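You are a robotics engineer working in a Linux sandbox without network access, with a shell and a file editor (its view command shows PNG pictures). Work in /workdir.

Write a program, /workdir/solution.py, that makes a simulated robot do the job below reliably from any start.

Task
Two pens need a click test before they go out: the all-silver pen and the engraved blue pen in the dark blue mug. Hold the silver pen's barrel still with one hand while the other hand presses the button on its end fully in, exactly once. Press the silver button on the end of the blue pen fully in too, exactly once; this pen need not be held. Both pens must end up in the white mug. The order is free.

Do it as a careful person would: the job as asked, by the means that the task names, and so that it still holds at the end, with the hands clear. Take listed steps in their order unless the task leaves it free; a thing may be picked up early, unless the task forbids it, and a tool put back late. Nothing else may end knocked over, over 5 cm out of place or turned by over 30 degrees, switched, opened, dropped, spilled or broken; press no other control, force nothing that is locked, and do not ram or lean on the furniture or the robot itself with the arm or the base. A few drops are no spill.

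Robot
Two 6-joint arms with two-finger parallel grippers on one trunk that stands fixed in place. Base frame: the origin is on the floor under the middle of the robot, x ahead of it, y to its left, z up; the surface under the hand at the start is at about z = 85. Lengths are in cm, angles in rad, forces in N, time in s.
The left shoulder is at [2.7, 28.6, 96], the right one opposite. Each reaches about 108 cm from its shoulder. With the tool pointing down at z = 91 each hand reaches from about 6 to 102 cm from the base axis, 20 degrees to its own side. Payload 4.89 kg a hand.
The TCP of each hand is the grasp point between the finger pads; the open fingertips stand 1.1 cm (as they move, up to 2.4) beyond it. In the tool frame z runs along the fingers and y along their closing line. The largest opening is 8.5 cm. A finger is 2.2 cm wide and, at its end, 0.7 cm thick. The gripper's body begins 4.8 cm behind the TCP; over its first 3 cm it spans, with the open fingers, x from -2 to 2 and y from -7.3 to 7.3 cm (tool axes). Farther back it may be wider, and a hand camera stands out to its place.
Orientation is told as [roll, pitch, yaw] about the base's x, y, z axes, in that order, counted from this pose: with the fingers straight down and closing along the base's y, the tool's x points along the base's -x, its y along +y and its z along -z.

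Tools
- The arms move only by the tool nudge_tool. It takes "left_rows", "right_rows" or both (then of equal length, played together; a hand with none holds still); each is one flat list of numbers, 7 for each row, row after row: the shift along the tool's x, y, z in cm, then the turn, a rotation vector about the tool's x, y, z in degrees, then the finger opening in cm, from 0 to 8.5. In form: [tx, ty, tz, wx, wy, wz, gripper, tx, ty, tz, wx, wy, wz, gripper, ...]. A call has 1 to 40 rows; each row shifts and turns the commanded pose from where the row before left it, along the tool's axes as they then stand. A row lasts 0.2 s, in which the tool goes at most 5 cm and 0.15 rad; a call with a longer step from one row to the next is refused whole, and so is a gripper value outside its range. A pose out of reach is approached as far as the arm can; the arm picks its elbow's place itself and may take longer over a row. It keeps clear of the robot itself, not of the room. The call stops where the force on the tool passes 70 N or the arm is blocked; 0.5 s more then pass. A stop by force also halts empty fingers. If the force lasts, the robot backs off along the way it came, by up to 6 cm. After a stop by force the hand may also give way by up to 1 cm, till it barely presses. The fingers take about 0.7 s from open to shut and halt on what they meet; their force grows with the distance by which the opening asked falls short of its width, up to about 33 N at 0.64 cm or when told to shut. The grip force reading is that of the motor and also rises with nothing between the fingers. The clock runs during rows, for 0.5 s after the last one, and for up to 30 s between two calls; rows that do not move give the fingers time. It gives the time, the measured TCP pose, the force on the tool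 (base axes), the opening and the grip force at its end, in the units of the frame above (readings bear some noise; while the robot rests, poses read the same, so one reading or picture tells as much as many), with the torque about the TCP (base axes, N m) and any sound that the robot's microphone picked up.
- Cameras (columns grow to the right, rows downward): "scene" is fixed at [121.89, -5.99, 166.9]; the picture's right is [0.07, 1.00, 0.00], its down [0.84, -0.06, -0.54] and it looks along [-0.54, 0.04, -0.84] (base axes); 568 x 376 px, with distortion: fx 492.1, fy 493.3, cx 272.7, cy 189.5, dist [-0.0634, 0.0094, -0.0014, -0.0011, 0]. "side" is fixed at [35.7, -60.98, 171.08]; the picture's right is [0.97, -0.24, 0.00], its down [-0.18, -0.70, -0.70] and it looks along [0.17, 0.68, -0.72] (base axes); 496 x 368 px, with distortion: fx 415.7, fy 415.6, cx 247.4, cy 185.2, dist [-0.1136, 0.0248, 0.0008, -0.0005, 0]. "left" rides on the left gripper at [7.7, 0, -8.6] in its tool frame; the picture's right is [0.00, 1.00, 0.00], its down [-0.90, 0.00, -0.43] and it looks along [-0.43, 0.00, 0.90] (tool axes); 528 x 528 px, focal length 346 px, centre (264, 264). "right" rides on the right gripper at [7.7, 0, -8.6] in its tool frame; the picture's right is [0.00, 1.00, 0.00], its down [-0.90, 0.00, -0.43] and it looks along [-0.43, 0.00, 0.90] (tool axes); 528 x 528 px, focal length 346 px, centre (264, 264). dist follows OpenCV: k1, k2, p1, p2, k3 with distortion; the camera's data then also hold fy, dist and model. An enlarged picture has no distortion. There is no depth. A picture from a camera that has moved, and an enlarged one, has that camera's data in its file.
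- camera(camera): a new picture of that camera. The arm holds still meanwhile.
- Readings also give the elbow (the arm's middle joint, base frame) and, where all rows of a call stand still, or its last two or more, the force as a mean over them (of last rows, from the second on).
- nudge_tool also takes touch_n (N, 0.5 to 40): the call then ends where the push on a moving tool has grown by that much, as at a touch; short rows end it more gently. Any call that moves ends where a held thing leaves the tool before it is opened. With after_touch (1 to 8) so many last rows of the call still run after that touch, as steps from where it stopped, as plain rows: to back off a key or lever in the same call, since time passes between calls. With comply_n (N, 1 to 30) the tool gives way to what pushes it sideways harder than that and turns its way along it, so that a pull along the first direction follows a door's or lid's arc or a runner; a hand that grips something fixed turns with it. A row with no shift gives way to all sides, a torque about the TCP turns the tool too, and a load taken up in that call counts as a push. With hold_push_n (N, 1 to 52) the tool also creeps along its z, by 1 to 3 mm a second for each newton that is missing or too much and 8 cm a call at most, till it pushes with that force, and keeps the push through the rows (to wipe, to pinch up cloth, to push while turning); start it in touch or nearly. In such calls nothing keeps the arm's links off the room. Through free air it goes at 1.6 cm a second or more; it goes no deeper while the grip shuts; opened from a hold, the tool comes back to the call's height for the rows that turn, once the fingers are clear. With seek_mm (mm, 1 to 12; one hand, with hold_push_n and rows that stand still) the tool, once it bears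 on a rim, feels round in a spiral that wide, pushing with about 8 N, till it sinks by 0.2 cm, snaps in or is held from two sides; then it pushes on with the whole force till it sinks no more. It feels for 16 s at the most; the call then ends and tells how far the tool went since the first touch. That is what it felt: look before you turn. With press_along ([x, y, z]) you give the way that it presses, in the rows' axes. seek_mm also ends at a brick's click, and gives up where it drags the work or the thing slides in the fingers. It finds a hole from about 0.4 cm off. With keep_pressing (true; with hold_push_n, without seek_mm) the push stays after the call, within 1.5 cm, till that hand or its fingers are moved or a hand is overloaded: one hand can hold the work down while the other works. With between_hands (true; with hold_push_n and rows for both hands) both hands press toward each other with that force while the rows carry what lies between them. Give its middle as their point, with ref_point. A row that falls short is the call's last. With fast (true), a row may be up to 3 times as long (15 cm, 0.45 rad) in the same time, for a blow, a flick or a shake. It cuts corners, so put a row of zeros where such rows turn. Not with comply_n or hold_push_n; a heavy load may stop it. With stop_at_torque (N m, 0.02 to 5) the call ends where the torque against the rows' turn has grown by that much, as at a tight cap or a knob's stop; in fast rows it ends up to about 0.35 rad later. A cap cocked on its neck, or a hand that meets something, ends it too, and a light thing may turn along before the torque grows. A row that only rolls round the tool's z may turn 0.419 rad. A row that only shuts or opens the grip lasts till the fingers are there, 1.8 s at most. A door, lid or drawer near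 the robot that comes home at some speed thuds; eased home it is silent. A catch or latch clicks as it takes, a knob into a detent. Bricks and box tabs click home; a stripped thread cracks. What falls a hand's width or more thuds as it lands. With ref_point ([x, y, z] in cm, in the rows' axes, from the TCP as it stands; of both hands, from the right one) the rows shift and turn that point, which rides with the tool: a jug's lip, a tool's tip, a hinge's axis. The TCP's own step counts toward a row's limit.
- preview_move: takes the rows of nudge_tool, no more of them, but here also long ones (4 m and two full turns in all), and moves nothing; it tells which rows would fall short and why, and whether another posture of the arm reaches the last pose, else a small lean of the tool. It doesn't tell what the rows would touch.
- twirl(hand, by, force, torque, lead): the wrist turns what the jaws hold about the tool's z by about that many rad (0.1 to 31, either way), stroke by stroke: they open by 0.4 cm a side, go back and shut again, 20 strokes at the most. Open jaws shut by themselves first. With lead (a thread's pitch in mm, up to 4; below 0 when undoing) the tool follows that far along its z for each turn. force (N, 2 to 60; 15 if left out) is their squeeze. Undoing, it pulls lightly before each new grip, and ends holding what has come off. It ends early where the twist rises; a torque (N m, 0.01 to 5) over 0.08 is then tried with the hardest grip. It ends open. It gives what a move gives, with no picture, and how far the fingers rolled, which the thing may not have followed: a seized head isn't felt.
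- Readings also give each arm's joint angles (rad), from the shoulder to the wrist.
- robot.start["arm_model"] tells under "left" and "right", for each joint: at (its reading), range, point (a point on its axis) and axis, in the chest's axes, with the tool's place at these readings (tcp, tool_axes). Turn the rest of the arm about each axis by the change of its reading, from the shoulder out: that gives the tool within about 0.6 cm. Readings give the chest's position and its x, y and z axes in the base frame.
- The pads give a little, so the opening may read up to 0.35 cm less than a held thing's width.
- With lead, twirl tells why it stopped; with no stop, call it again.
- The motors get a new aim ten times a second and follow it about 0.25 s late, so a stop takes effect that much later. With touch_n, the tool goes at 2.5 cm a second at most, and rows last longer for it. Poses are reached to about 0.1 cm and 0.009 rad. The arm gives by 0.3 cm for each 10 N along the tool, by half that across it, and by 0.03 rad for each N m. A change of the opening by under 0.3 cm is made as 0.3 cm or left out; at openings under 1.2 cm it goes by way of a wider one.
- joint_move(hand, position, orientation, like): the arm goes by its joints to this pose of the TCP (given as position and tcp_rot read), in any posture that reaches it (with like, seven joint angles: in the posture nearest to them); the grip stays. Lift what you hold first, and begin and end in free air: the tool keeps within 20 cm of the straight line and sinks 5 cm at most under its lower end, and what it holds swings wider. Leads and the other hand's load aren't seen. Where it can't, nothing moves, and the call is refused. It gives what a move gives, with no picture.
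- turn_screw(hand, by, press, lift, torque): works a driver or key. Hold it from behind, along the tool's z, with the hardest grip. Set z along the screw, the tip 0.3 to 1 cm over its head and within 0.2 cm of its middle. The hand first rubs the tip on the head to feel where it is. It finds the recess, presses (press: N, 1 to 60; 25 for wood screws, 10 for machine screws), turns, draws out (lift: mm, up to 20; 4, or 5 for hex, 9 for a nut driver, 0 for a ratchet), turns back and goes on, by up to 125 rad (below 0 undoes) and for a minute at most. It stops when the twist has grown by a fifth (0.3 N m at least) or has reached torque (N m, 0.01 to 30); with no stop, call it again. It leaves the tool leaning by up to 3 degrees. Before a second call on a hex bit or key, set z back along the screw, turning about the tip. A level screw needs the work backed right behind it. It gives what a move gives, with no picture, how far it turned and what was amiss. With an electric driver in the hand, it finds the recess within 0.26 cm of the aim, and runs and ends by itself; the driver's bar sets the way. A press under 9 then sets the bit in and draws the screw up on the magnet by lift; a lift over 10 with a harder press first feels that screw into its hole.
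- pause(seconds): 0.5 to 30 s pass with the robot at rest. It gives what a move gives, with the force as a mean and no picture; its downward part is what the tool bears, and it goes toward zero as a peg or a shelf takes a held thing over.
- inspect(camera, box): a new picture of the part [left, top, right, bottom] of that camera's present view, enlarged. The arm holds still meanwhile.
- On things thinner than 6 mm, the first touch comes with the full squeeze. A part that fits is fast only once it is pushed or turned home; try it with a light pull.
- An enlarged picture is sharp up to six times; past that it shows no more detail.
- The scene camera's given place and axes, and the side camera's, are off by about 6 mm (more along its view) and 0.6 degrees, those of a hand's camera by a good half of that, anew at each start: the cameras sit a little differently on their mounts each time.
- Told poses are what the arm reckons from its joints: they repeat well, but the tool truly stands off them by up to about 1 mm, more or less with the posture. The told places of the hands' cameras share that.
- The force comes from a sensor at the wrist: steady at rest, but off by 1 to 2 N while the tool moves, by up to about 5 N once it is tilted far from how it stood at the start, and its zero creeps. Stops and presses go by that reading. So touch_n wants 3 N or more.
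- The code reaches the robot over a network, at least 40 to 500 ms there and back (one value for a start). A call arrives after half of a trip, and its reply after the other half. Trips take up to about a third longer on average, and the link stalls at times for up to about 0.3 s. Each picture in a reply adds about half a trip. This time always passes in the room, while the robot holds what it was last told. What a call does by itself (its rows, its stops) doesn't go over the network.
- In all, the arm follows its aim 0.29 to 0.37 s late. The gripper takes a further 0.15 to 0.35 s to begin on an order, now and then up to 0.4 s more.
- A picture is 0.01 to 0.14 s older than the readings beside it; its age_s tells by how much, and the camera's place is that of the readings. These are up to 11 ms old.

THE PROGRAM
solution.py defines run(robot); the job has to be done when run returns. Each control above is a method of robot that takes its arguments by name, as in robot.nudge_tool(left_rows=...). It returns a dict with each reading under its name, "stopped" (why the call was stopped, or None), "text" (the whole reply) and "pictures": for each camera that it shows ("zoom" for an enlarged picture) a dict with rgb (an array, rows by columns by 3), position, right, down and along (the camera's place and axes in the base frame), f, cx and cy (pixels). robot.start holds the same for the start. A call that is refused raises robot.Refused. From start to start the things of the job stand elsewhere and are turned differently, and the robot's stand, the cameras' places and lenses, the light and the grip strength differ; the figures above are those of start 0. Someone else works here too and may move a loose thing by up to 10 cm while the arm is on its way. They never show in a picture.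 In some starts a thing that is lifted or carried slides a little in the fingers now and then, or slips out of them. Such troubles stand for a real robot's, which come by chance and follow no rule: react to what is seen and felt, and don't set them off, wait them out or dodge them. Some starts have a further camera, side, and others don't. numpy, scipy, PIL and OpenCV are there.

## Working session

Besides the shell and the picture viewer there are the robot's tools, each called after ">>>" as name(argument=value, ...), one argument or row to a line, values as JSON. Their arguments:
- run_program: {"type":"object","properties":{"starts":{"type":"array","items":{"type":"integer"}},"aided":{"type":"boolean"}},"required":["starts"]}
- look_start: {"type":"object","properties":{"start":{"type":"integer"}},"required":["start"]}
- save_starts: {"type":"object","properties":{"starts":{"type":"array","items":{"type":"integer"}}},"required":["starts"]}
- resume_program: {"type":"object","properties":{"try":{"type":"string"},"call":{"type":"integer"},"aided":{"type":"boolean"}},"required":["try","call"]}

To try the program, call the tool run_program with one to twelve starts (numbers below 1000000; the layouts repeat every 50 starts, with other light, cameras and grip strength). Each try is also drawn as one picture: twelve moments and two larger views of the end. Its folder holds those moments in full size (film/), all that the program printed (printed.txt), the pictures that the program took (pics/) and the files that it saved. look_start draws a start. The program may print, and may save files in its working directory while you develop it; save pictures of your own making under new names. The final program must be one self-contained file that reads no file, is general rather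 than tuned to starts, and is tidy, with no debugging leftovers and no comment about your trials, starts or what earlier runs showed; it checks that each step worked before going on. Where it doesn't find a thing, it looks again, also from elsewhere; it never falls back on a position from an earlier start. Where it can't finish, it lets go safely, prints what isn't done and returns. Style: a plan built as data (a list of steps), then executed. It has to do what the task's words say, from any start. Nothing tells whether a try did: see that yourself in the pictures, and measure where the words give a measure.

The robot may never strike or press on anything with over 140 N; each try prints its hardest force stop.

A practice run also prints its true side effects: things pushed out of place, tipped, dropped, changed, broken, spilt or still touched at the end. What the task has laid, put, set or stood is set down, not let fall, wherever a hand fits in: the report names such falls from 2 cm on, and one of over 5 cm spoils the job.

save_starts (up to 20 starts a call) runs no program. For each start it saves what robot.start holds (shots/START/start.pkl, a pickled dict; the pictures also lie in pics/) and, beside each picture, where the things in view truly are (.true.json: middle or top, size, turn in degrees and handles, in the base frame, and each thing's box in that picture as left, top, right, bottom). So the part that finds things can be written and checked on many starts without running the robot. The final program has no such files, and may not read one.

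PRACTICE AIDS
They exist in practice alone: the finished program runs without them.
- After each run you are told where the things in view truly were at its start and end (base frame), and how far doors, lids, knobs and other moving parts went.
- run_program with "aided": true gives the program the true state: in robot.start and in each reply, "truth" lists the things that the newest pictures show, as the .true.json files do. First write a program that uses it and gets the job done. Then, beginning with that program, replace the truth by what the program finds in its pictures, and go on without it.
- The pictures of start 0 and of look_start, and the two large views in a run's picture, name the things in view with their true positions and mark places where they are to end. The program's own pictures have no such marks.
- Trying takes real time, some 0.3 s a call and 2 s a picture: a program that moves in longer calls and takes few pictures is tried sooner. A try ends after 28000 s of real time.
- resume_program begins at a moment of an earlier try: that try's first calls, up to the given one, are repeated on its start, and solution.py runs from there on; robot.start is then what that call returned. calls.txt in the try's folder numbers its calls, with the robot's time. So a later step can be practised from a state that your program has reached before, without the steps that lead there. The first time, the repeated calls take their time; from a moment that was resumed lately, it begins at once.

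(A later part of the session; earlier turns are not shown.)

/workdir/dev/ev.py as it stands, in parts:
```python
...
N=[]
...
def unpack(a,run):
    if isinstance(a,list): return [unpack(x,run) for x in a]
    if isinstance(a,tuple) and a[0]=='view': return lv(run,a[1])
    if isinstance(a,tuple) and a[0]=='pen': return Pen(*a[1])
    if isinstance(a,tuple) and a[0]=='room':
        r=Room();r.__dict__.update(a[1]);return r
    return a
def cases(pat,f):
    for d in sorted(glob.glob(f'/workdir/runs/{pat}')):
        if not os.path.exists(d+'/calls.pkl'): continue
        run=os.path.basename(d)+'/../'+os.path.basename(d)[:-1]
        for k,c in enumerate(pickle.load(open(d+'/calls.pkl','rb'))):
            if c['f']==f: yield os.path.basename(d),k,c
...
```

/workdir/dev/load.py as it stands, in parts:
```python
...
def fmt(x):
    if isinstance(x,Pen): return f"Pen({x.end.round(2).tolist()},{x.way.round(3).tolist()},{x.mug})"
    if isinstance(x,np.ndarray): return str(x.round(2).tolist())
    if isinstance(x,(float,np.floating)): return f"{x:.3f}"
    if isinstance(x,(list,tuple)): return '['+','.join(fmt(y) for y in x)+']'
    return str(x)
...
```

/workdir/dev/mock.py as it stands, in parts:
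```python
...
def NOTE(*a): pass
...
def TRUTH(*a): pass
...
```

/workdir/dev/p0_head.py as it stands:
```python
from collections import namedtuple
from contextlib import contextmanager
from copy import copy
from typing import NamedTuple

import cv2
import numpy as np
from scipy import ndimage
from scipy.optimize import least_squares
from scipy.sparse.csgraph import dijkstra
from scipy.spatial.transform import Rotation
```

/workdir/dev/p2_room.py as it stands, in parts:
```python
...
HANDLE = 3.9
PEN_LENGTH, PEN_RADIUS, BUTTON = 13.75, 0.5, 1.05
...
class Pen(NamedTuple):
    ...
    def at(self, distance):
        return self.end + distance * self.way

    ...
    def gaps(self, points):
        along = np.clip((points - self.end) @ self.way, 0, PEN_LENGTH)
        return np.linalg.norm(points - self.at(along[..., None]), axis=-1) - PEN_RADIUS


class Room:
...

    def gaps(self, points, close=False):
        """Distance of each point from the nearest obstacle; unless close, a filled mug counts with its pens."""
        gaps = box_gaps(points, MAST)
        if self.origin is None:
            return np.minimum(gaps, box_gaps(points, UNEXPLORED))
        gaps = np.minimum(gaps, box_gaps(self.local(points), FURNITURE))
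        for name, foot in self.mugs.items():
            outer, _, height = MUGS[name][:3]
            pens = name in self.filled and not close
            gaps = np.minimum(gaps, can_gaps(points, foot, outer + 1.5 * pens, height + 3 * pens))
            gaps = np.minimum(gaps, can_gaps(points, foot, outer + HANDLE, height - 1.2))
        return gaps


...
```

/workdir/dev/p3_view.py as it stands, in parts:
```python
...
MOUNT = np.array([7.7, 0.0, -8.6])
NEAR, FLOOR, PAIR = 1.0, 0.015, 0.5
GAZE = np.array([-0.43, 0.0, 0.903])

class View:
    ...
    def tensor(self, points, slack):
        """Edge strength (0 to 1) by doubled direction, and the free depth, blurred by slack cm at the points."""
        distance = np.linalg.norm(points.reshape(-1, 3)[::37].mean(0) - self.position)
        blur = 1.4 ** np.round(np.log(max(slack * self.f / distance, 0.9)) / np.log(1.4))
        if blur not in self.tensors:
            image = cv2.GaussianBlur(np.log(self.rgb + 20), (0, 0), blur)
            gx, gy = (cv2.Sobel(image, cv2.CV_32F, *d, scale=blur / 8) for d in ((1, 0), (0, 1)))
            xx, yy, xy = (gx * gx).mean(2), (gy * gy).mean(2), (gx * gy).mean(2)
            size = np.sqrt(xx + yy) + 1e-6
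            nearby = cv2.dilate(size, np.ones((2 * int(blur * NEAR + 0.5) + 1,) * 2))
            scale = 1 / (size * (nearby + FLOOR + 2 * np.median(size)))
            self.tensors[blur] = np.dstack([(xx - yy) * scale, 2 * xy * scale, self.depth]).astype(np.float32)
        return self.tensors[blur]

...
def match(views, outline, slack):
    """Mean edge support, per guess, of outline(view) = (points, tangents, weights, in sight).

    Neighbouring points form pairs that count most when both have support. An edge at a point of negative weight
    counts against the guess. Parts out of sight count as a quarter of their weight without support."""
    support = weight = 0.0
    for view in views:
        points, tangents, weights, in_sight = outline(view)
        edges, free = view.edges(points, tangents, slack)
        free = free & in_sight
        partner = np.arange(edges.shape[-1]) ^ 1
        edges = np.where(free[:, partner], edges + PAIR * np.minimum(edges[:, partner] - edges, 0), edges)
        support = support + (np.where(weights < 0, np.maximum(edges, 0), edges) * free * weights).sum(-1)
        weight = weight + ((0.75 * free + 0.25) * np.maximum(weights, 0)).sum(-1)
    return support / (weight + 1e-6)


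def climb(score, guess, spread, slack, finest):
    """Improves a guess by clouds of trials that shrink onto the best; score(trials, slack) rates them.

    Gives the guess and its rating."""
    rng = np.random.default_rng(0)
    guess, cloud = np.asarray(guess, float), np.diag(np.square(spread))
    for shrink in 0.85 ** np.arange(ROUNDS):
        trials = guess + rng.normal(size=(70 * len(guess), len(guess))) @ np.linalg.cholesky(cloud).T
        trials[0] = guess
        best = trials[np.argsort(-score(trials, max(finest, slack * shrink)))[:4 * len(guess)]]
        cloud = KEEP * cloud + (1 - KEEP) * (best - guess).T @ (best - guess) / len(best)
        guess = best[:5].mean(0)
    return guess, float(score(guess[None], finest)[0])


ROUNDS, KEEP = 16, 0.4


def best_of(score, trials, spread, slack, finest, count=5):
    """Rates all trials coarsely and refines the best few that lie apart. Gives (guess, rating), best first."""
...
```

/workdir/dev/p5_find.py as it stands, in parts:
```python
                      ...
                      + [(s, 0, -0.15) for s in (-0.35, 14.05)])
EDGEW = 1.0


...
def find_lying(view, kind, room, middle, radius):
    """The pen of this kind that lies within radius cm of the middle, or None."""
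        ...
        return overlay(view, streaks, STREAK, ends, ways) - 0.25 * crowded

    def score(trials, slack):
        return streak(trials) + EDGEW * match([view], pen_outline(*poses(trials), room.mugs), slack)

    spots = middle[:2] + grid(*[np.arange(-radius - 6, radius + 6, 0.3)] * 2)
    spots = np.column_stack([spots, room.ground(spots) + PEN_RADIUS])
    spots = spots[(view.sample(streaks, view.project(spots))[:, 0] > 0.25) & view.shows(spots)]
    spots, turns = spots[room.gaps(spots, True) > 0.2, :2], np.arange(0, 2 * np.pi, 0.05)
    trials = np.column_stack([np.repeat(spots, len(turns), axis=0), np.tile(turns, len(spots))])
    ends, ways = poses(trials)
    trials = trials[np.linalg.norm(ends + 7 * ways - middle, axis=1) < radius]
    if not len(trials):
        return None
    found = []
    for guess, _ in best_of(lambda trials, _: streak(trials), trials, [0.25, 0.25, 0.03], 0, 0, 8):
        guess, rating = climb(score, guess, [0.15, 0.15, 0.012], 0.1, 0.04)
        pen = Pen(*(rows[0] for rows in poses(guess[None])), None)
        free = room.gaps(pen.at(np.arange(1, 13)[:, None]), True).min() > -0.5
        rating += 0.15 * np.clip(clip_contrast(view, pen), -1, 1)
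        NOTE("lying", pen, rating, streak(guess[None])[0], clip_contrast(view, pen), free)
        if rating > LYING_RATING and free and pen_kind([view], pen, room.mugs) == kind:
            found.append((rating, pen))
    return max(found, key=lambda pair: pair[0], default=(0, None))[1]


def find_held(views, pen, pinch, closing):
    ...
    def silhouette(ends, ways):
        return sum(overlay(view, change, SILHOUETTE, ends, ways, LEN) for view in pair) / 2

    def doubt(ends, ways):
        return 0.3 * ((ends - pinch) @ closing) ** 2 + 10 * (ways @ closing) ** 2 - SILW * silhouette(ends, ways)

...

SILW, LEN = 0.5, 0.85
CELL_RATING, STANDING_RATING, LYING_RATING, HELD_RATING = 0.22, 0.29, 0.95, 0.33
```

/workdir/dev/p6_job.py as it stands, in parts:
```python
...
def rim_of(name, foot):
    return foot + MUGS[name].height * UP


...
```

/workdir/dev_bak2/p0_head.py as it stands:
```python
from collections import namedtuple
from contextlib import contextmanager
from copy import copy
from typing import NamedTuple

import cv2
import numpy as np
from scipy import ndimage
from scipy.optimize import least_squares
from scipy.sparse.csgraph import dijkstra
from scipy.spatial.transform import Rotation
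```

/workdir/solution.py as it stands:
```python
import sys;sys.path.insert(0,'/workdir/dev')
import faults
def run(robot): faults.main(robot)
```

```bash
cd /workdir/dev; sed -n 271,520p p6_job.py; cat dbg.py load.py faults.py ev.py sol_dev.py
```

```text
        if kind in self.clicked:
            return
        if self.rig.held is None:
            pen = self.locate(kind)
            if kind == "blue" and pen.mug:
                self.click_standing(kind, pen)
                return
            self.pick(kind, pen)
        self.click_held(kind)

    # ---- taking

    def neighbours(self, kind, mug):
        return [pen for other, pen in self.seen.items() if other != kind and pen.mug == mug]

    def close_on(self, kind, pen):
        rig = self.rig
        rig.grip("right", 0)
        if not 0.6 < rig.width("right") < 1.7:
            rig.grip("right", JAWS)
            raise Trouble(f"the fingers have missed the {kind} pen")
        rig.held, self.in_hand = pen.seen_from(*rig.pose("right")), kind
        self.delivered.discard(kind)

    def pick_standing(self, kind, pen):
        """Takes a pen by the part of its barrel that stands out of the mug, and draws it out."""
        rig, foot = self.rig, self.room.mugs[pen.mug]
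        turns, dips, depths = grid(np.arange(-90, 121, 5), np.arange(5, 61, 2.5), np.arange(0.25, 2.3, 0.1)).T
        axes = aim(heading(turns, dips), -pen.way + 0.01 * UP)
        places = pen.at(BUTTON + depths[:, None]) - axes @ [-FINGER_HALF, 0, 1.6]
        fingers = finger_points(places, axes, JAWS, 2 * PEN_RADIUS)
        slant = axes[..., 2] @ pen.way
        gaps = [wall_gaps(fingers, pen.mug, foot)] + [other.gaps(fingers) for other in self.neighbours(kind, pen.mug)]
        clear = np.flatnonzero((np.min(gaps, axis=(0, 2)) > 0.1) & (slant > -0.4) & (slant < 0.8))
        some, pitches = np.repeat(clear, 3), np.resize([0, 0.17, 0.35], 3 * len(clear))
        places, axes, costs = places[some], axes[some], (6 * abs(slant - 0.27) - 8 * depths)[some] + 2 * pitches
        waits = places - 3 * pen.way - 3 * axes[..., 2]
        out_axes = axes @ Rotation.from_rotvec(pitches[:, None] * [0, 1, 0]).as_matrix()
        outs = rim_of(pen.mug, foot) + 2.5 * UP + np.einsum("nij,nkj,nk->ni", out_axes, axes, places - pen.at(PEN_LENGTH))
        costs += sum(rig.workable("right", *poses, 4) for poses in ((places, axes), (waits, axes), (outs, out_axes)))
        rig.grip("right", 4)
        best = rig.reach("right", waits, axes, costs, 0.3)
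        NOTE("grasp depth", depths[some][best], turns[some][best], dips[some][best], pitches[best])
        self.confirm(kind, pen)
        rig.grip("right", JAWS)
        rig.glide("right", places[best] - 2.5 * pen.way, axes[best], 0.8)
        with rig.returning("right"):
            rig.glide("right", places[best] - 0.6 * pen.way, step=0.3, touch_n=4)
            rig.line("right", places[best], step=0.08, touch_n=3)
            self.close_on(kind, pen)
        if not self.neighbours(kind, pen.mug):
            self.room.filled.discard(pen.mug)
        rig.glide("right", outs[best], out_axes[best], 0.8)

    def pick_lying(self, kind, pen):
        """Pinches a lying pen from above, a little below its button, and lifts it."""
        rig = self.rig

        def poses(pen):
            flips, tilts, rolls, spots = grid((1, -1), np.arange(-40, 41, 8), (0, -8, 8),
                                              (2.5, 2.9, 3.4, 4.5, 6, 7.5, 9, 10.5)).T
            leans = np.tan(np.radians([tilts, rolls])).T @ [pen.way, np.cross(UP, pen.way)]
            axes = aim(leans - UP, -flips[:, None] * pen.way)
            corners = np.sign(axes[:, 2:, 0]) * (abs(tilts) > 20)[:, None] * [-0.8, 0, 0]
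            places = pen.at(spots[:, None]) - np.einsum("nij,nj->ni", axes, PINCH + corners)
            places[:, 2] += pen.end[2] - PEN_RADIUS - finger_points(places, axes, JAWS)[..., 2].min(1)
            blocked = self.room.gaps(finger_points(places, axes, JAWS) + 0.2 * UP, True).min(1) < 0
            costs = 3 * (flips < 0) + abs(tilts) / 3 + abs(rolls) / 2 + 2 * abs(spots - 2.9) + 8 * blocked
            return places, axes, costs + rig.workable("right", places, axes, JAWS, 0.5)

        places, axes, costs = poses(pen)
        rig.grip("right", 6)
        best = rig.reach("right", places + 7 * UP, axes, costs, 1.0)
        pen = self.seen[kind] = self.confirm(kind, pen)
        TRUTH(self, kind, pen)
        place, axes = (rows[best] for rows in poses(pen)[:2])
        if axes[:, 0] @ rig.pose("right")[1][:, 0] < 0.9:
            raise Trouble(f"the {kind} pen lies otherwise than it seemed")
        rig.grip("right", JAWS)
        with rig.returning("right"):
            rig.glide("right", place + 2.5 * UP, axes, 1.0)
            rig.glide("right", place + 0.6 * UP, step=0.3, touch_n=4)
            if not rig.line("right", place - 1.1 * UP, step=0.08, touch_n=4):
                raise Trouble("the fingers have not found the bench")
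            rig.line("right", rig.pose("right")[0] + 0.12 * UP)
            self.close_on(kind, pen)
        rig.glide("right", rig.pose("right")[0] + 7 * UP, step=0.8)

    def pick(self, kind, pen):
        (self.pick_standing if pen.mug else self.pick_lying)(kind, pen)

    # ---- putting down

    def insertions(self):
        """Poses that stand the held pen in the white mug, the hover poses above them, and their costs."""
        rig, held, foot = self.rig, self.rig.held, self.room.mugs["white"]
        turns, leans, bearings, ahead, aside = grid(np.arange(-90, 106, 15), (6, 12, 18, 24), np.arange(-90, 91, 30),
                                                    (-0.8, 0, 0.8), (-2, -1.5, -0.8, 0, 0.8, 1.5, 2)).T
        ways = -heading(turns + bearings, leans - 90)
        tips = (foot + MUGS["white"].bottom * UP + ways * [1, 1, 0] * MUGS["white"].height / 2
                + ahead[:, None] * heading(turns + bearings) + aside[:, None] * heading(turns + bearings + 90))
        axes = aim(ways, heading(turns)) @ aim(held.way, UP).T
        places = tips - axes @ held.at(PEN_LENGTH)
        path = tips[:, None] - np.arange(0, 15, 0.75)[:, None] * ways[:, None]
        fingers = finger_points(places, axes, JAWS, 2 * PEN_RADIUS)
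        walls = np.minimum(wall_gaps(path, "white", foot).min(1) - PEN_RADIUS, wall_gaps(fingers, "white", foot).min(1))
        costs = 6 * np.maximum(1.3 - walls, 0) ** 2 + abs(leans - 17) / 15 + abs(bearings) / 90 + abs(turns - 40) / 60
        for other in self.neighbours(self.in_hand, "white"):
            costs += 6 * np.maximum(1.3 + PEN_RADIUS - other.gaps(path).min(1), 0) ** 2
            costs += 6 * np.maximum(1.8 - other.gaps(fingers).min(1), 0) ** 2
        order = np.argsort(np.where(walls > 0.2, costs, np.inf))[:min(1500, (walls > 0.2).sum())]
        places, axes, ways, costs = places[order], axes[order], ways[order], costs[order]
        hovers = places + ways * HOVER / ways[:, 2:]
        for at in (places, (places + hovers) / 2, *retreat(places, axes)):
            costs += rig.workable("right", at, axes, JAWS, 0.7)
        return places, axes, hovers, costs

    def line_up(self):
        """Brings the held pen over the white mug, both as the left camera sees them. Gives the pose inside."""
        rig, room, measured = self.rig, self.room, False
        for _ in range(5):
            rig.park("left")
            places, axes, hovers, costs = self.insertions()
            ways = joint_distance(inverse("right", hovers, axes), rig.joints("right"))
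            with self.else_regrasp():
                best = rig.reach("right", hovers, axes, costs + 1.5 * measured * ways)
            NOTE("insertion", costs[best], costs.min(), ways[best])
            if measured and ways[best] < 1:
                return places[best], axes[best]
            self.measure_held(room.mugs["white"] + 17 * UP, 32)
            measured = self.spot_mug(rig.view("left"), "white", room.mugs["white"])
            if not measured:
                self.seek_mug("white")
            if self.delivered and apart(room.mugs["white"], self.counted_at) > 1:
                self.look_in_mug(sorted(self.delivered), "white", "left")
                measured = False
        raise Trouble("the pen could not be lined up with the white mug")

    def put(self, kind):
        """Stands the pen in the white mug, tip first, and lets go once it rests on the bottom."""
        rig, room = self.rig, self.room
        if rig.held is None and kind not in self.delivered:
            pen = self.locate(kind)
            if pen.mug != "white":
                self.pick(kind, pen)
        if kind in self.delivered:
            return
        place, axes = self.line_up()
        way = axes @ rig.held.way
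        with rig.returning("right"):
            rig.glide("right", place - 1.0 * way, axes, 0.5, touch_n=4)
            rig.face("left", room.mugs["white"] + 7 * UP, 30, -80, 40)
            stays = mug_stays(rig.view("left"), "white", room.mugs["white"])
            rig.park("left")
            if not stays:
                raise Trouble("the white mug has moved")
            rig.line("right", place + 1.2 * way, step=0.08, touch_n=4)
        NOTE("bottom", (rig.pose("right")[0] - place) @ way)
        TRUTH(self, kind, rig.held.moved(*rig.pose("right")))
        self.let_go("white")
        for at in retreat(place, axes):
            rig.glide("right", at, step=0.7)
        if kind not in self.look_in_mug(sorted(self.delivered | {kind}), "white", "left"):
            raise Trouble(f"the {kind} pen is not to be seen in the white mug")

    def let_go(self, mug=None):
        rig = self.rig
        self.seen[self.in_hand], rig.held = rig.held.moved(*rig.pose("right"))._replace(mug=mug), None
        self.room.filled.add(mug)
        rig.grip("right", JAWS)

    def lay_down(self):
        """Lays the held pen on a free spot of the bench in front of the cell."""
        rig, room, held = self.rig, self.room, self.rig.held
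        rig.park("left")
        xs, ys, turns, dips, rolls = grid((-36, -30), np.arange(-48, 1, 8), np.arange(0, 360, 30), (0, 10, 20, 35),
                                          (0, 180)).T
        axes = rolled(aim(heading(turns, dips), UP), rolls) @ aim(held.way, UP).T
        middles = room.world(np.column_stack([xs, ys, PEN_RADIUS + PEN_LENGTH / 2 * np.sin(np.radians(dips))]))
        places = middles - axes @ held.at(PEN_LENGTH / 2)
        crowded = np.min([apart(middles, foot) for foot in room.mugs.values()], axis=0) < 20
        costs = dips / 3 + 20 * crowded + rig.workable("right", places + 0.3 * UP, axes, JAWS, 0.1)
        place = places[rig.reach("right", places + 14 * UP, axes, costs)]
        rig.line("right", place - 2 * UP, step=0.25, touch_n=4)
        self.let_go()
        rig.line("right", place + 14 * UP)

    @contextmanager
    def else_regrasp(self):
        """Lays the pen down, to be taken anew, where the present hold on it does not serve."""
        try:
            yield
        except Unreachable:
            self.lay_down()
            raise

    # ---- finishing

    def gather(self):
        """Brings back a pen that the last look into the white mug has missed."""
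        for kind in sorted(KINDS, key=lambda kind: kind != self.in_hand):
            self.put(kind)
        if self.delivered != set(KINDS):
            raise Trouble("a pen is missing from the white mug")

    def withdraw(self):
        """Takes both hands clear, empty."""
        if self.rig.held is not None:
            self.lay_down()
        for hand in ("right", "left"):
            self.rig.park(hand)

    def attempt(self, words, action, *arguments):
        """Runs a step, again after trouble; tells whether it has worked."""
        for _ in range(TRIES):
            try:
                NOTE("STEP", words)
                action(self, *arguments)
                return True
            except (Trouble, self.rig.robot.Refused) as trouble:
                print(f"Could not {words} this time: {trouble}")
            if self.rig.lost is not None:
                self.seen[self.in_hand], self.rig.lost = self.rig.lost, None
        return False


TRIES = 6
PLAN = [
    ("find the cell and the white mug", Job.survey),
    ("click the blue pen", Job.click, "blue"),
    ("put the blue pen in the white mug", Job.put, "blue"),
    ("click the silver pen", Job.click, "silver"),
    ("put the silver pen in the white mug", Job.put, "silver"),
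    ("see that both pens stand in the white mug", Job.gather),
    ("take the hands clear", Job.withdraw),
]


def run(robot):
    job = Job(robot)
    for done, step in enumerate(PLAN):
        if not job.attempt(*step):
            job.attempt(*PLAN[-1])
            print("Not done: " + "; ".join(words for words, *_ in PLAN[done:-1] or PLAN[-1:]))
            return
    print(f"Both pens stand in the white mug; {job.rig.clicks} clicks were heard.")
# development harness: logs, saved views, comparison with the truth (aided runs only)
import sys,pickle,glob,traceback,time
for f in sorted(glob.glob('/workdir/dev/p[0-9]*_*.py')): exec(compile(open(f).read(),f,'exec'))
_L=open('/workdir/dev/load.py').read();exec(_L[_L.index('def fmt'):_L.index('def sview')])
def LOG(s,h):
    r=s.state
    extra=[l for l in r['text'].split('\n') if not l.startswith(('left_','right_','left joints','right joints','chest','clock','stopped'))]
    print('  ',h[0],'t',r['clock'],r[h+'_position'],'F',r[h+'_contact_force'],'op',r[h+'_opening'],r[h+'_finger_force'],(r['stopped'] or '').replace('the force on the tool changed by as much as was asked; the commanded pose now lies on the row\'s line, as far along as the tool got','TOUCH'),extra or '')
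_view=Rig.view;_n=[0]
def _v(self,hand,*a,**k):
    v=_view(self,hand,*a,**k);_n[0]+=1
    pickle.dump(dict(png=cv2.imencode('.png',v.rgb.astype(np.uint8))[1],position=v.position,axes=v.axes,f=v.f,centre=v.centre,depth=v.depth[::4,::4].copy(),mugs=dict(self.room.mugs),origin=self.room.origin,pose=self.pose('right'),held=self.held and tuple(self.held)),open(f'v{_n[0]:02d}.pkl','wb'))
    v.n=_n[0]
    print('   VIEW',_n[0],hand,fmt(v.position),fmt(v.axes[2]),'f',round(v.f))
    return v
Rig.view=_v
class Spy:
    def __init__(s,r): s._r=r;s.start=r.start;s.Refused=r.Refused;s.truth=r.start.get('truth')
    def __getattr__(s,n):
        f=getattr(s._r,n)
        def g(**k):
            o=f(**k)
            if o.get('truth'): s.truth=o['truth']
            return o
        return g
_calls=[]
def _pack(a):
    if isinstance(a,View): return ('view',a.n)
    if isinstance(a,Pen): return ('pen',tuple(a))
    if isinstance(a,list): return [_pack(x) for x in a]
    if isinstance(a,Room): return ('room',dict(origin=a.origin,axes=a.axes,mugs=dict(a.mugs),filled=set(a.filled)))
    if isinstance(a,dict): return dict(a)
    return a
def _wrap(name):
    f=globals()[name]
    def g(*a):
        _calls.append(dict(f=name,a=[_pack(x) for x in a],truth=None));pickle.dump(_calls,open('calls.pkl','wb'))
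        return f(*a)
    globals()[name]=g
for _f in('find_held','find_standing','find_lying'): _wrap(_f)
def TRUTH(job,kind,pen):
    rb=job.rig.robot
    if not rb.start.get('truth'): return
    T=[]
    for c in('right','left'):
        T+=rb.camera(camera=c).get('truth') or []
    if _calls and _calls[-1]['truth'] is None and pen is not None: _calls[-1].update(truth=T,kind=kind);pickle.dump(_calls,open('calls.pkl','wb'))
    name={'blue':'engraved ballpoint pen','silver':'blank ballpoint pen'}[kind]
    B=[t for t in T if t['name']=='pen button']
    if pen is None: print('   TRUTH buttons',[(t['centre'],t['now']) for t in B]);return
    P=[t for t in T if t['name']==name]
    if P:
        t=min(P,key=lambda t:np.linalg.norm(t['centre']-pen.at(7.4)));print('   TRUTH',kind,'centre err',fmt(pen.at(7.4)-t['centre']),end=' ')
    if B:
        t=min(B,key=lambda t:np.linalg.norm(t['centre']-pen.end))
        if np.linalg.norm(t['centre']-pen.end)<4:
            w=unit(t['axis']);e=pen.at(.55)-t['centre'];print('button err',fmt(e),'along',fmt(e@w),'tilt err',fmt(np.degrees(np.arccos(min(1,w@pen.way)))),end='')
    print()
_T=Trouble.__init__;_k=[0];_job=[None]
_J=Job.__init__
def _ji(self,r): _J(self,r);_job[0]=self
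Job.__init__=_ji
def _ti(self,*a):
    _T(self,*a);_k[0]+=1;j=_job[0];r=j.rig
    print('   TROUBLE',_k[0],a)
    st={k:v for k,v in r.state.items() if k!='pictures'}
    pickle.dump(dict(state=st,room=dict(r.room.__dict__),rig={k:(_pack(v)) for k,v in r.__dict__.items() if k not in('robot','state','room')},job={k:({a:_pack(b) for a,b in v.items()} if isinstance(v,dict) else v) for k,v in j.__dict__.items() if k not in('rig','room')}),open(f'trouble{_k[0]}.pkl','wb'))
Trouble.__init__=_ti
def main(robot,fn=None):
    out=sys.stdout;sys.stdout=open('log.txt','w',buffering=1);t=time.process_time()
    try: (fn or run)(Spy(robot))
    except Exception: traceback.print_exc(file=sys.stdout)
    sys.stdout.close();sys.stdout=out
    L=open('log.txt').read().split('\n')
    keep=[l.replace('Could not ','').replace(' this time','')[:130] for l in L if l.startswith(('Not done','Traceback','Could not','Both')) or 'Error' in l]
    print('clicks',sum('heard: click' in l for l in L),'cpu',round(time.process_time()-t),keep)
import pickle,os,sys,json,glob,time
for f in sorted(glob.glob('/workdir/dev/p[0-9]*_*.py')): exec(compile(open(f).read(),f,'exec'))
def start(s): return pickle.load(open(f'/workdir/shots/{s}/start.pkl','rb'))
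def truth(s): return json.load(open(f'/workdir/shots/{s}/pics/000_scene.true.json'))['things']
def offs(T):
    p=[t for t in T if t['name']=='narrow hinged door'][0]['pivot']
    return np.array([p[0]-67.2,p[1]+44.8,0])
def posef(r,h): return np.array(r[h+'_position'],float),Rotation.from_euler('xyz',r[h+'_tcp_rot']).as_matrix()@DOWNWARD
def save(p,im): cv2.imwrite(p,np.clip(im,0,255).astype(np.uint8)[...,::-1])
def rect(view,z,x0,x1,y0,y1,res):
    X,Y=np.meshgrid(np.arange(x0,x1,res),np.arange(y0,y1,res));return view.colour(np.dstack([X,Y,0*X+z]))

def fmt(x):
    if isinstance(x,Pen): return f"Pen({x.end.round(2).tolist()},{x.way.round(3).tolist()},{x.mug})"
    if isinstance(x,np.ndarray): return str(x.round(2).tolist())
    if isinstance(x,(float,np.floating)): return f"{x:.3f}"
    if isinstance(x,(list,tuple)): return '['+','.join(fmt(y) for y in x)+']'
    return str(x)
def NOTE(*a): print(*[fmt(x) for x in a])
def sview(r,h,pic=None,mount=None):
    p,A=posef(r,h)
    if mount is None: mount=camera_mount(r['pictures'][h],A,8.53)[0]
    c,rad=arm_balls(h,np.delete(r[h+'_joint angles'],2),hand_balls(r[h+'_opening']))
    return View(pic or r['pictures'][h],p+A@mount,(c[0],rad))
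def draw(v,items,k=1,gamma=.55):
    im=cv2.resize(255*(v.rgb/255)**gamma,None,fx=k,fy=k,interpolation=cv2.INTER_CUBIC)
    for outline,col in items:
        P,T,w,vis=outline(v);vis=np.broadcast_to(vis,P.shape[:2])[0]&v.shows(P[0])
        for x,y in v.project(P[0][vis])*k: cv2.circle(im,(int(x),int(y)),1,col,-1)
    return im
def po(pen,mugs={}): return pen_outline(pen.end[None],pen.way[None],mugs)
def lv(run,n):
    d=pickle.load(open(glob.glob(f'/workdir/runs/{run}*/v{n:02d}.pkl')[0],'rb'))
    v=View(dict(rgb=cv2.imdecode(d['png'],1),right=d['axes'][0],down=d['axes'][1],along=d['axes'][2],f=d['f'],cx=d['centre'][0],cy=d['centre'][1]),d['position'])
    v.depth=cv2.resize(d['depth'],v.depth.shape[::-1],interpolation=cv2.INTER_NEAREST);v.d=d
    return v
def sheet(run,ns,cols=4,size=330,gamma=.7):
    ims=[]
    for n in ns:
        im=cv2.resize(255*(lv(run,n).rgb/255)**gamma,(size,size),interpolation=cv2.INTER_AREA);cv2.putText(im,str(n),(5,20),0,.7,(255,255,0),2);ims.append(im)
    ims+=[0*ims[0]]*(-len(ims)%cols)
    save('/workdir/v/f.png',np.vstack([np.hstack(ims[i:i+cols]) for i in range(0,len(ims),cols)]))
# self-inflicted faults for testing the recovery paths (practice only)
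import dbg,json,os
from dbg import *
def install(robot,name):
    done=set()
    what,kind,*arg=name.split(':')
    _send=Rig.send;count=[0]
    def send(self,hand,rows,**o):
        j=dbg._job[0]
        if what=='drop' and 'x' not in done and hand=='right' and self.held is not None and j.in_hand==kind and np.abs(np.array(rows)[:,:6]).sum()>0:
            count[0]+=np.linalg.norm(np.array(rows)[:,:3],axis=1).sum()*0
            trig=arg[0]
            cum=count[0]+np.cumsum(np.linalg.norm(np.array(rows)[:,:3],axis=1))
            cut=None
            if trig=='opt':
                if o.get('touch_n'): cut=0
            elif trig=='shift':
                if sys._getframe(3).f_code.co_name=='glide' and sys._getframe(4).f_code.co_name=='measure_held': cut=0
            elif cum[-1]>=float(trig): cut=int(np.argmax(cum>=float(trig)))+1
            count[0]=cum[-1]
            if cut is not None:
                done.add('x')
                if cut: _send(self,hand,rows[:cut],**o)
                print('FAULT drop',fmt(self.held.moved(*self.pose('right'))))
                self.robot.nudge_tool(right_rows=[0,0,0,0,0,0,2.2]*4)
                return _send(self,hand,[[0]*7]*3)
        return _send(self,hand,rows,**o)
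    Rig.send=send
    _loc=Job.locate
    def locate(self,k):
        pen=_loc(self,k)
        n=len([d for d in done if d[0]=='l'])
        if what=='moved' and k==kind:
            done.add(f'l{n}')
            if n==int(arg[2]):
                d=np.array([float(arg[0]),float(arg[1]),0]);pen=self.seen[k]=pen._replace(end=pen.end+d)
                if pen.mug: self.room.mugs[pen.mug]=self.room.mugs[pen.mug]+d
                print('FAULT moved')
        return pen
    Job.locate=locate
    _close=Job.close_on
    def close_on(self,k,pen):
        _close(self,k,pen)
        if what=='white':
            d=np.array([float(arg[0]),float(arg[1]),0]);self.room.mugs['white']=self.room.mugs['white']+d
            if self.counted_at is not None:
                self.counted_at=self.counted_at+d;self.seen['blue']=self.seen['blue']._replace(end=self.seen['blue'].end+d)
            print('FAULT white')
    Job.close_on=close_on
    _pick=Job.pick
    def pick(self,k,pen):
        _pick(self,k,pen)
        if what=='slid':
            h=self.rig.held;R=Rotation.from_rotvec([0,float(arg[0]),0]).as_matrix()
            self.rig.held=Pen(PINCH+R@(h.end-PINCH)+float(arg[1])*(R@h.way),R@h.way);print('FAULT slid')
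    Job.pick=pick
def main(robot):
    F=json.load(open('/workdir/dev/faults.json'));name=F.pop(0);json.dump(F,open('/workdir/dev/faults.json','w'))
    print(name,end=' ');install(robot,name);dbg.main(robot)
exec(open('/workdir/dev/load.py').read())
N=[]
def NOTE(*a): N.append(a)
NAME={'blue':'engraved ballpoint pen','silver':'blank ballpoint pen'}
def unpack(a,run):
    if isinstance(a,list): return [unpack(x,run) for x in a]
    if isinstance(a,tuple) and a[0]=='view': return lv(run,a[1])
    if isinstance(a,tuple) and a[0]=='pen': return Pen(*a[1])
    if isinstance(a,tuple) and a[0]=='room':
        r=Room();r.__dict__.update(a[1]);return r
    return a
def cases(pat,f):
    for d in sorted(glob.glob(f'/workdir/runs/{pat}')):
        if not os.path.exists(d+'/calls.pkl'): continue
        run=os.path.basename(d)+'/../'+os.path.basename(d)[:-1]
        for k,c in enumerate(pickle.load(open(d+'/calls.pkl','rb'))):
            if c['f']==f: yield os.path.basename(d),k,c
def lv(run,n):
    d=pickle.load(open(f'/workdir/runs/{run}/v{n:02d}.pkl','rb'))
    v=View(dict(rgb=cv2.imdecode(d['png'],1),right=d['axes'][0],down=d['axes'][1],along=d['axes'][2],f=d['f'],cx=d['centre'][0],cy=d['centre'][1]),d['position'])
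    v.depth=cv2.resize(d['depth'],v.depth.shape[::-1],interpolation=cv2.INTER_NEAREST);v.d=d;v.n=n
    return v
def err(pen,c):
    """along, lateral, tilt"""
    if pen is None: return None
    if not c['truth']: return np.full(3,np.nan)
    P=[t for t in c['truth'] if t['name']==NAME[c['kind']]];B=[t for t in c['truth'] if t['name']=='pen button']
    if not P: return np.full(3,np.nan)
    ce=min((np.array(t['centre']) for t in P),key=lambda x:np.linalg.norm(x-pen.at(7.4)))
    B=[t for t in B if np.linalg.norm(t['centre']+6.85*unit(t['axis'])-ce)<.6]
    if not B:
        e=pen.at(7.4)-ce;return np.array([e@pen.way,max(0,np.linalg.norm(e-(e@pen.way)*pen.way)-.25),np.nan])
    t=B[0];w=unit(t['axis']);e=pen.at(.55)-t['centre']
    return np.array([e@w,np.linalg.norm(e-(e@w)*w),np.degrees(np.arccos(min(1,w@pen.way)))])
def evaluate(pat,f,verbose=False):
    E=[];miss=0
    for run,k,c in cases(pat,f):
        if c['truth'] is None: continue
        N.clear();pen=globals()[f](*unpack(c['a'],run));e=err(pen,c)
        if verbose: print(run,k,c['kind'],fmt(e),[fmt(n[-1]) for n in N if n[0]!='kind'][:3])
        if e is None: miss+=1
        else: E.append(e)
    E=np.array(E);print(f,len(E),'miss',miss,'mean',fmt(np.nanmean(E,0)),'rms',fmt(np.sqrt(np.nanmean(E**2,0))),'max',fmt(np.nanmax(np.abs(E),0)))
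def truepen(c,near,mug=None):
    P=[t for t in c['truth'] if t['name']==NAME[c['kind']]];B=[t for t in c['truth'] if t['name']=='pen button']
    if not P: return None
    ce=min((np.array(t['centre']) for t in P),key=lambda x:np.linalg.norm(x-near))
    B=[t for t in B if np.linalg.norm(t['centre']+6.85*unit(t['axis'])-ce)<.6]
    if not B: return None
    w=unit(B[0]['axis']);return Pen(np.array(B[0]['centre'])-.55*w,w,mug)
def restore(run,k):
    d=pickle.load(open(f'/workdir/runs/{run}/trouble{k}.pkl','rb'))
    class R: start=d['state']
    j=Job(R);j.room.__dict__.update(d['room']);j.rig.__dict__.update({a:unpack(b,run) for a,b in d['rig'].items()})
    j.__dict__.update({k:({a:unpack(b,run) for a,b in v.items()} if isinstance(v,dict) else v) for k,v in d['job'].items()})
    return j
import sys;sys.path.insert(0,'/workdir/dev')
import dbg
def run(robot): dbg.main(robot)
```

```bash
cd /workdir && cp -r dev dev_bak3 && cd dev && python - <<'E'
import re
def sub(f,a,b,n=1):
    s=open(f).read();assert s.count(a)>=1,(f,a);open(f,'w').write(s.replace(a,b))
sub('p0_head.py','from scipy.optimize import least_squares\n','')
sub('p0_head.py','from collections import namedtuple','''"""Click test of two pens.

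The hand cameras find the laser cell, the mugs and the pens by fitting their outlines. The blue pen is clicked where
it stands in its mug, the silver pen while the right hand holds it; each is then stood in the white mug. Lengths are
in cm. PLAN, at the end, lists the steps; each checks its own result and is tried again after trouble.
"""
from collections import namedtuple''')
sub('p3_view.py','NEAR, FLOOR, PAIR = 1.0, 0.015, 0.5\n','')
sub('p3_view.py','blur * NEAR + 0.5','blur + 0.5')
sub('p3_view.py','nearby + FLOOR +','nearby + 0.015 +')
sub('p3_view.py','edges + PAIR * np','edges + 0.5 * np')
sub('p3_view.py','np.arange(ROUNDS)','np.arange(16)')
sub('p3_view.py','KEEP * cloud + (1 - KEEP) *','0.4 * cloud + 0.6 *')
sub('p3_view.py','ROUNDS, KEEP = 16, 0.4\n\n\n','')
sub('p5_find.py','EDGEW = 1.0\n','# The least ratings at which a fit counts as found.\nCELL_RATING, STANDING_RATING, LYING_RATING, HELD_RATING = 0.22, 0.29, 0.95, 0.33\n')
sub('p5_find.py','EDGEW * match','match')
sub('p5_find.py','ends, ways, LEN)','ends, ways, 0.85)')
sub('p5_find.py','SILW * sil','0.5 * sil')
sub('p5_find.py','SILW, LEN = 0.5, 0.85\nCELL_RATING, STANDING_RATING, LYING_RATING, HELD_RATING = 0.22, 0.29, 0.95, 0.33\n\n\n','')
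E
tail -5 p5_find.py | cat -A | cut -c1-80
cat > build.py <<'E'
import glob,re,subprocess
out=[]
for f in sorted(glob.glob('/workdir/dev/p[0-9]*_*.py')):
    L=[l for l in open(f).read().strip('\n').split('\n') if not re.search(r'\b(NOTE|LOG|TRUTH)\(',l)]
    out.append('\n'.join(L))
s='\n\n\n'.join(out)+'\n'
open('/workdir/solution.py','w').write(s)
compile(s,'solution.py','exec')
for i,l in enumerate(s.split('\n'),1):
    if len(l)>120 or l!=l.rstrip(): print(i,len(l),l)
print(len(s.split('\n')),'lines')
E
python build.py; python -m pyflakes ../solution.py 2>&1 | head; cat ../runs/019_start35/log.txt | cut -c1-220 | grep -v '^   [rl] t' | head -120
```

```text
    found, rating = max(fits, key=lambda pair: pair[1])$
    NOTE("held", found, [r for _, r in fits])$
    return found if rating > HELD_RATING else None$
$
$
1329 122         outs = rim_of(pen.mug, foot) + 2.5 * UP + np.einsum("nij,nkj,nk->ni", out_axes, axes, places - pen.at(PEN_LENGTH))
1531 lines
python3.13: No module named pyflakes
STEP find the cell and the white mug
mount left [7.93, -0.05, -9.04] 0.672
mount right [7.71, 0.11, -8.47] 0.627
   VIEW 1 left [29.87, 8.71, 133.81] [0.43, 0.0, -0.9] f 346
   VIEW 2 right [40.05, -29.26, 125.84] [0.43, 0.0, -0.9] f 346
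cell [89.15, 8.85, -0.0] 0.512 [0.512,0.512]
mug white [50.96, -24.85] 0.398 [209.1999969482422, 186.1199951171875, 182.1199951171875] 98.000
mug white [75.4, -8.4] 0.235 [113.55000305175781, 97.52999877929688, 104.80999755859375] 98.000
mug white [48.09, -18.05] 0.224 [145.66000366210938, 129.32000732421875, 124.41000366210938] 98.000
mug white [86.89, 2.61] 0.211 [100.13999938964844, 81.5, 86.37999725341797] 98.000
mug white [50.97, -24.83] 0.630 [202.77999877929688, 187.80999755859375, 189.17999267578125] 108.000
STEP click the blue pen
   VIEW 3 right [68.17, -15.7, 118.74] [0.64, 0.3, -0.71] f 346
mug blue [99.95, 0.09] 0.499 [52.880001068115234, 47.11000061035156, 64.79000091552734] 104.000
   VIEW 4 right [86.38, 2.46, 115.0] [0.56, -0.09, -0.82] f 346
mug blue [99.9, 0.08] 0.507 [14.550000190734863, 12.239999771118164, 28.739999771118164] 92.000
   VIEW 5 right [86.38, 2.46, 115.0] [0.56, -0.09, -0.82] f 844
   VIEW 6 right [87.48, -12.32, 106.93] [0.59, 0.59, -0.55] f 346
mug blue [99.89, -0.08] 0.410 [24.25, 19.139999389648438, 32.09000015258789] 82.000
   VIEW 7 right [87.48, -12.32, 106.93] [0.59, 0.59, -0.55] f 742
refined mug [0.04, 0.15] 0.379
standing blue Pen([102.28, -3.61, 97.47],[-0.269, 0.427, -0.863],blue) 0.426
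kind 2.818
   TRUTH blue centre err [0.18, 0.25, -0.02] button err [0.03, 0.03, -0.01] along 0.011 tilt err 0.760
   VIEW 8 right [94.78, -10.56, 111.6] [0.67, 0.32, -0.67] f 1184
confirm Pen([102.23, -3.62, 97.42],[-0.269, 0.428, -0.863],blue) 0.516
push 0.893 -0.619
push -0.243 -0.421
push 0.309 -0.196
push -0.053 0.005
push 1.071 0.185
push 2.268 0.410
push 2.960 0.584
push 3.374 0.651
push 5.400 0.672
push 5.185 0.681
push 6.681 0.701
push 8.868 0.729
   TRUTH buttons [([101.7, -3.2, 96.4], 0.5), ([101.7, -3.2, 96.4], 0.5)]
STEP put the blue pen in the white mug
   VIEW 9 right [86.27, 2.42, 115.06] [0.57, -0.1, -0.82] f 346
mug blue [99.81, 0.19] 0.485 [15.149999618530273, 13.40999984741211, 29.190000534057617] 94.000
   VIEW 10 right [86.27, 2.42, 115.06] [0.57, -0.1, -0.82] f 844
   VIEW 11 right [87.44, -12.22, 106.9] [0.59, 0.6, -0.55] f 346
mug blue [99.84, 0.05] 0.410 [27.040000915527344, 21.90999984741211, 33.310001373291016] 85.000
   VIEW 12 right [87.44, -12.22, 106.9] [0.59, 0.6, -0.55] f 742
refined mug [-0.02, 0.15] 0.386
standing blue Pen([102.08, -3.53, 97.35],[-0.263, 0.447, -0.855],blue) 0.457
kind 2.859
   TRUTH blue centre err [0.14, 0.18, 0.03] button err [0.04, 0.02, -0.02] along 0.012 tilt err 0.536
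grasp depth 0.750 -10.000 27.500 0.000
   VIEW 13 right [94.02, -6.24, 111.58] [0.64, 0.06, -0.76] f 1140
confirm Pen([102.1, -3.56, 97.37],[-0.257, 0.436, -0.863],blue) 0.475
FAULT drop Pen([86.77, -12.53, 94.94],[0.345, 0.872, 0.348],None)
   TROUBLE 1 ('the pen has slipped out of the fingers',)
Could not put the blue pen in the white mug this time: the pen has slipped out of the fingers
STEP put the blue pen in the white mug
   VIEW 14 right [81.62, -7.79, 114.03] [0.25, 0.04, -0.97] f 346
lying Pen([95.64, -0.54, 85.5],[0.554, -0.832, 0.0],None) 1.428 1.090 0.530 False
lying Pen([95.64, -0.54, 85.5],[0.554, -0.832, 0.0],None) 1.428 1.091 0.530 False
lying Pen([95.64, -0.53, 85.5],[0.555, -0.832, 0.0],None) 1.429 1.091 0.532 False
lying Pen([81.42, -17.61, 85.5],[0.999, -0.041, 0.0],None) 1.346 0.958 0.740 True
kind 0.990
lying Pen([81.42, -17.61, 85.5],[0.999, -0.041, 0.0],None) 1.346 0.959 0.741 True
kind 0.990
lying Pen([95.22, -17.99, 85.5],[-1.0, 0.026, 0.0],None) 1.114 0.964 -0.594 True
kind 0.982
lying Pen([95.23, -17.99, 85.5],[-1.0, 0.026, 0.0],None) 1.114 0.963 -0.594 True
kind 0.982
lying Pen([102.38, 2.68, 85.5],[-0.994, -0.113, 0.0],None) 0.836 0.706 2.403 False
   VIEW 15 right [86.23, 2.52, 115.0] [0.57, -0.1, -0.82] f 346
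mug blue [99.83, 0.21] 0.510 [14.880000114440918, 12.449999809265137, 27.809999465942383] 92.000
   VIEW 16 right [86.23, 2.52, 115.0] [0.57, -0.1, -0.82] f 844
   VIEW 17 right [87.31, -12.19, 106.9] [0.6, 0.59, -0.55] f 346
mug blue [99.8, 0.02] 0.460 [31.639999389648438, 24.920000076293945, 39.56999969482422] 86.000
   VIEW 18 right [87.31, -12.19, 106.9] [0.6, 0.59, -0.55] f 742
refined mug [0.07, 0.21] 0.395
standing blue Pen([96.05, 2.57, 97.4],[0.485, 0.005, -0.875],blue) 0.196
   VIEW 19 right [82.17, -2.92, 108.09] [0.81, 0.15, -0.57] f 346
mug blue [99.97, 0.2] 0.410 [28.139999389648438, 23.399999618530273, 31.18000030517578] 86.000
   VIEW 20 right [82.17, -2.92, 108.09] [0.81, 0.15, -0.57] f 780
   VIEW 21 right [88.7, -7.65, 115.04] [0.47, 0.33, -0.82] f 346
mug blue [99.9, 0.16] 0.553 [15.739999771118164, 11.369999885559082, 26.670000076293945] 83.000
   VIEW 22 right [88.7, -7.65, 115.04] [0.47, 0.33, -0.82] f 844
refined mug [-0.03, 0.01] 0.475
standing blue Pen([96.95, 0.06, 99.2],[-0.024, -0.013, -1.0],blue) 0.113
   VIEW 23 right [80.55, -17.65, 113.96] [0.25, 0.05, -0.97] f 346
lying Pen([95.52, -0.75, 85.5],[0.531, -0.847, 0.0],None) 1.211 0.965 0.272 False
lying Pen([81.23, -18.06, 85.5],[1.0, -0.001, 0.0],None) 1.367 1.006 1.137 True
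kind 1.022
lying Pen([81.22, -18.05, 85.5],[1.0, -0.001, 0.0],None) 1.366 1.006 1.135 True
kind 1.023
lying Pen([94.95, -0.09, 85.5],[0.577, -0.817, 0.0],None) 1.082 0.936 0.172 False
lying Pen([94.96, -0.08, 85.5],[0.576, -0.817, 0.0],None) 1.082 0.939 0.172 False
lying Pen([94.95, -0.09, 85.5],[0.577, -0.817, 0.0],None) 1.082 0.936 0.172 False
lying Pen([95.2, -18.04, 85.5],[-0.999, -0.043, 0.0],None) 0.837 0.862 -1.101 True
lying Pen([95.11, -18.07, 85.5],[-1.0, 0.026, 0.0],None) 0.667 0.710 -1.147 True
   VIEW 24 right [74.67, -10.51, 114.41] [0.58, 0.27, -0.77] f 346
lying Pen([95.3, -0.47, 85.5],[0.571, -0.821, 0.0],None) 1.379 1.115 0.335 False
lying Pen([95.3, -0.47, 85.5],[0.571, -0.821, 0.0],None) 1.381 1.115 0.335 False
lying Pen([95.3, -0.47, 85.5],[0.571, -0.821, 0.0],None) 1.378 1.114 0.332 False
lying Pen([95.3, -0.47, 85.5],[0.571, -0.821, 0.0],None) 1.380 1.115 0.335 False
lying Pen([95.3, -0.47, 85.5],[0.571, -0.821, 0.0],None) 1.380 1.115 0.334 False
lying Pen([95.3, -0.47, 85.5],[0.571, -0.821, 0.0],None) 1.379 1.114 0.333 False
lying Pen([97.45, -3.33, 85.5],[0.539, -0.843, 0.0],None) 1.131 0.773 1.082 False
lying Pen([95.76, -2.71, 85.5],[0.992, 0.126, 0.0],None) 0.750 0.711 -0.364 False
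   VIEW 25 right [73.47, -1.65, 113.14] [0.32, 0.12, -0.94] f 346
lying Pen([95.46, -0.36, 85.5],[0.562, -0.827, 0.0],None) 1.394 1.123 0.641 False
lying Pen([95.46, -0.36, 85.5],[0.562, -0.827, 0.0],None) 1.395 1.123 0.640 False
lying Pen([95.46, -0.36, 85.5],[0.562, -0.827, 0.0],None) 1.394 1.122 0.640 False
lying Pen([79.09, 23.39, 85.5],[-0.171, -0.985, 0.0],None) 0.713 0.563 0.112 False
lying Pen([102.47, 1.67, 85.5],[-0.999, -0.035, 0.0],None) 0.764 0.631 1.818 False
lying Pen([84.73, -10.88, 86.2],[0.35, 0.937, 0.0],None) 0.632 0.608 0.554 False
lying Pen([95.17, 3.13, 85.5],[0.416, -0.909, 0.0],None) 0.746 0.578 -0.201 False
lying Pen([92.2, 1.19, 85.5],[0.706, -0.709, 0.0],None) 0.541 0.576 -1.252 False
   VIEW 26 right [83.03, -22.2, 112.79] [0.5, 0.0, -0.87] f 346
lying Pen([95.49, -0.71, 85.5],[0.528, -0.849, 0.0],None) 1.125 0.921 0.173 False
lying Pen([95.49, -0.71, 85.5],[0.528, -0.849, 0.0],None) 1.123 0.919 0.172 False
lying Pen([95.17, 0.23, 85.5],[0.536, -0.844, 0.0],None) 1.142 0.926 0.136 False
lying Pen([95.17, 0.23, 85.5],[0.536, -0.844, 0.0],None) 1.141 0.925 0.135 False
```

```bash
cd /workdir/dev && python - <<'E'
def sub(f,a,b,n=1):
    s=open(f).read();assert s.count(a)==1,(f,a,s.count(a));open(f,'w').write(s.replace(a,b))
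sub('p2_room.py','''    def gaps(self, points, close=False):
        """Distance of each point from the nearest obstacle; unless close, a filled mug counts with its pens."""
''','''    def gaps(self, points, close=False, handle=HANDLE):
        """Distance of each point from the nearest obstacle.

        A mug counts with a ring that its handle may fill and, unless close, with the pens that it holds."""
''')
sub('p2_room.py','outer + HANDLE, height - 1.2','outer + handle, height - 1.2')
sub('p5_find.py','spots[room.gaps(spots, True) > 0.2, :2]','spots[room.gaps(spots, True, 0) > -0.5, :2]')
sub('p5_find.py','room.gaps(pen.at(np.arange(1, 13)[:, None]), True).min() > -0.5','room.gaps(pen.at(np.arange(1, 13)[:, None]), True, 0).min() > -0.5')
sub('p6_job.py','''        outs = rim_of(pen.mug, foot) + 2.5 * UP + np.einsum("nij,nkj,nk->ni", out_axes, axes, places - pen.at(PEN_LENGTH))
''','''        from_tips = np.einsum("nij,nkj,nk->ni", out_axes, axes, places - pen.at(PEN_LENGTH))
        outs = rim_of(pen.mug, foot) + 2.5 * UP + from_tips
''')
E
cat > t7.py <<'E'
exec(open('/workdir/dev/ev.py').read())
import sys
for run,k,c in cases(sys.argv[1],'find_lying'):
    N.clear();a=unpack(c['a'],run);pen=find_lying(*a)
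    print(run,k,a[1],a[0].n,fmt(pen),[(fmt(n[1].end),fmt(n[2]),n[-1]) for n in N if n[0]=='lying' and n[2]>.8][:8])
    if k>14: break
E
python t7.py '019_start35' | cut -c1-400
```

```text
019_start35 2 blue 14 Pen([95.64, -0.53, 85.5],[0.555, -0.832, 0.0],None) [('[103.27, -12.02, 85.5]', '1.267', np.True_), ('[103.27, -12.02, 85.5]', '1.268', np.True_), ('[95.64, -0.54, 85.5]', '1.428', np.True_), ('[95.64, -0.53, 85.5]', '1.429', np.True_), ('[81.42, -17.61, 85.5]', '1.346', np.True_), ('[81.42, -17.61, 85.5]', '1.346', np.True_), ('[95.23, -17.99, 85.5]', '1.114', np.True_), ('[
019_start35 5 blue 23 Pen([95.52, -0.75, 85.5],[0.531, -0.847, 0.0],None) [('[95.52, -0.75, 85.5]', '1.211', np.True_), ('[81.23, -18.06, 85.5]', '1.367', np.True_), ('[81.22, -18.05, 85.5]', '1.366', np.True_), ('[103.12, -12.07, 85.5]', '1.114', np.True_), ('[94.95, -0.09, 85.5]', '1.082', np.True_), ('[95.2, -18.04, 85.5]', '0.837', np.True_), ('[103.75, -13.09, 85.5]', '0.955', np.True_), ('[1
019_start35 6 blue 24 Pen([95.3, -0.47, 85.5],[0.571, -0.821, 0.0],None) [('[95.3, -0.47, 85.5]', '1.379', np.True_), ('[95.3, -0.47, 85.5]', '1.380', np.True_), ('[95.3, -0.47, 85.5]', '1.379', np.True_), ('[103.22, -12.03, 85.5]', '1.285', np.True_), ('[103.31, -11.92, 85.5]', '1.095', np.True_), ('[97.45, -3.33, 85.5]', '1.131', np.True_), ('[104.14, -12.99, 85.5]', '0.881', np.True_)]
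019_start35 7 blue 25 Pen([95.46, -0.36, 85.5],[0.562, -0.827, 0.0],None) [('[95.46, -0.36, 85.5]', '1.394', np.True_), ('[95.46, -0.36, 85.5]', '1.394', np.True_), ('[100.44, -7.78, 85.5]', '0.818', np.True_)]
019_start35 8 blue 26 Pen([103.28, -11.93, 85.5],[-0.604, 0.797, 0.0],None) [('[103.12, -12.06, 85.5]', '1.161', np.True_), ('[95.49, -0.71, 85.5]', '1.125', np.True_), ('[95.17, 0.23, 85.5]', '1.142', np.True_), ('[95.17, 0.23, 85.5]', '1.141', np.True_), ('[103.28, -11.93, 85.5]', '1.233', np.True_), ('[81.02, -18.78, 85.5]', '1.103', np.True_), ('[81.02, -18.78, 85.5]', '1.104', np.True_), ('[1
019_start35 9 blue 27 None [('[81.05, -18.23, 85.5]', '1.217', np.True_), ('[81.05, -18.23, 85.5]', '1.217', np.True_), ('[81.05, -18.23, 85.5]', '1.215', np.True_), ('[81.05, -18.23, 85.5]', '1.215', np.True_), ('[81.05, -18.23, 85.5]', '1.217', np.True_), ('[94.93, -18.11, 85.5]', '0.992', np.True_), ('[94.92, -18.11, 85.5]', '0.992', np.True_), ('[95.38, -18.08, 85.5]', '1.057', np.True_)]
019_start35 10 blue 28 None [('[58.03, -29.23, 85.5]', '0.807', np.True_)]
019_start35 11 blue 29 None []
019_start35 14 blue 38 None []
019_start35 15 blue 39 None []
```

```bash
cd /workdir/dev && python build.py && cp ../solution.py ../dev/built1.py && cp sol_dev.py ../solution.py
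```

```text
1534 lines
```

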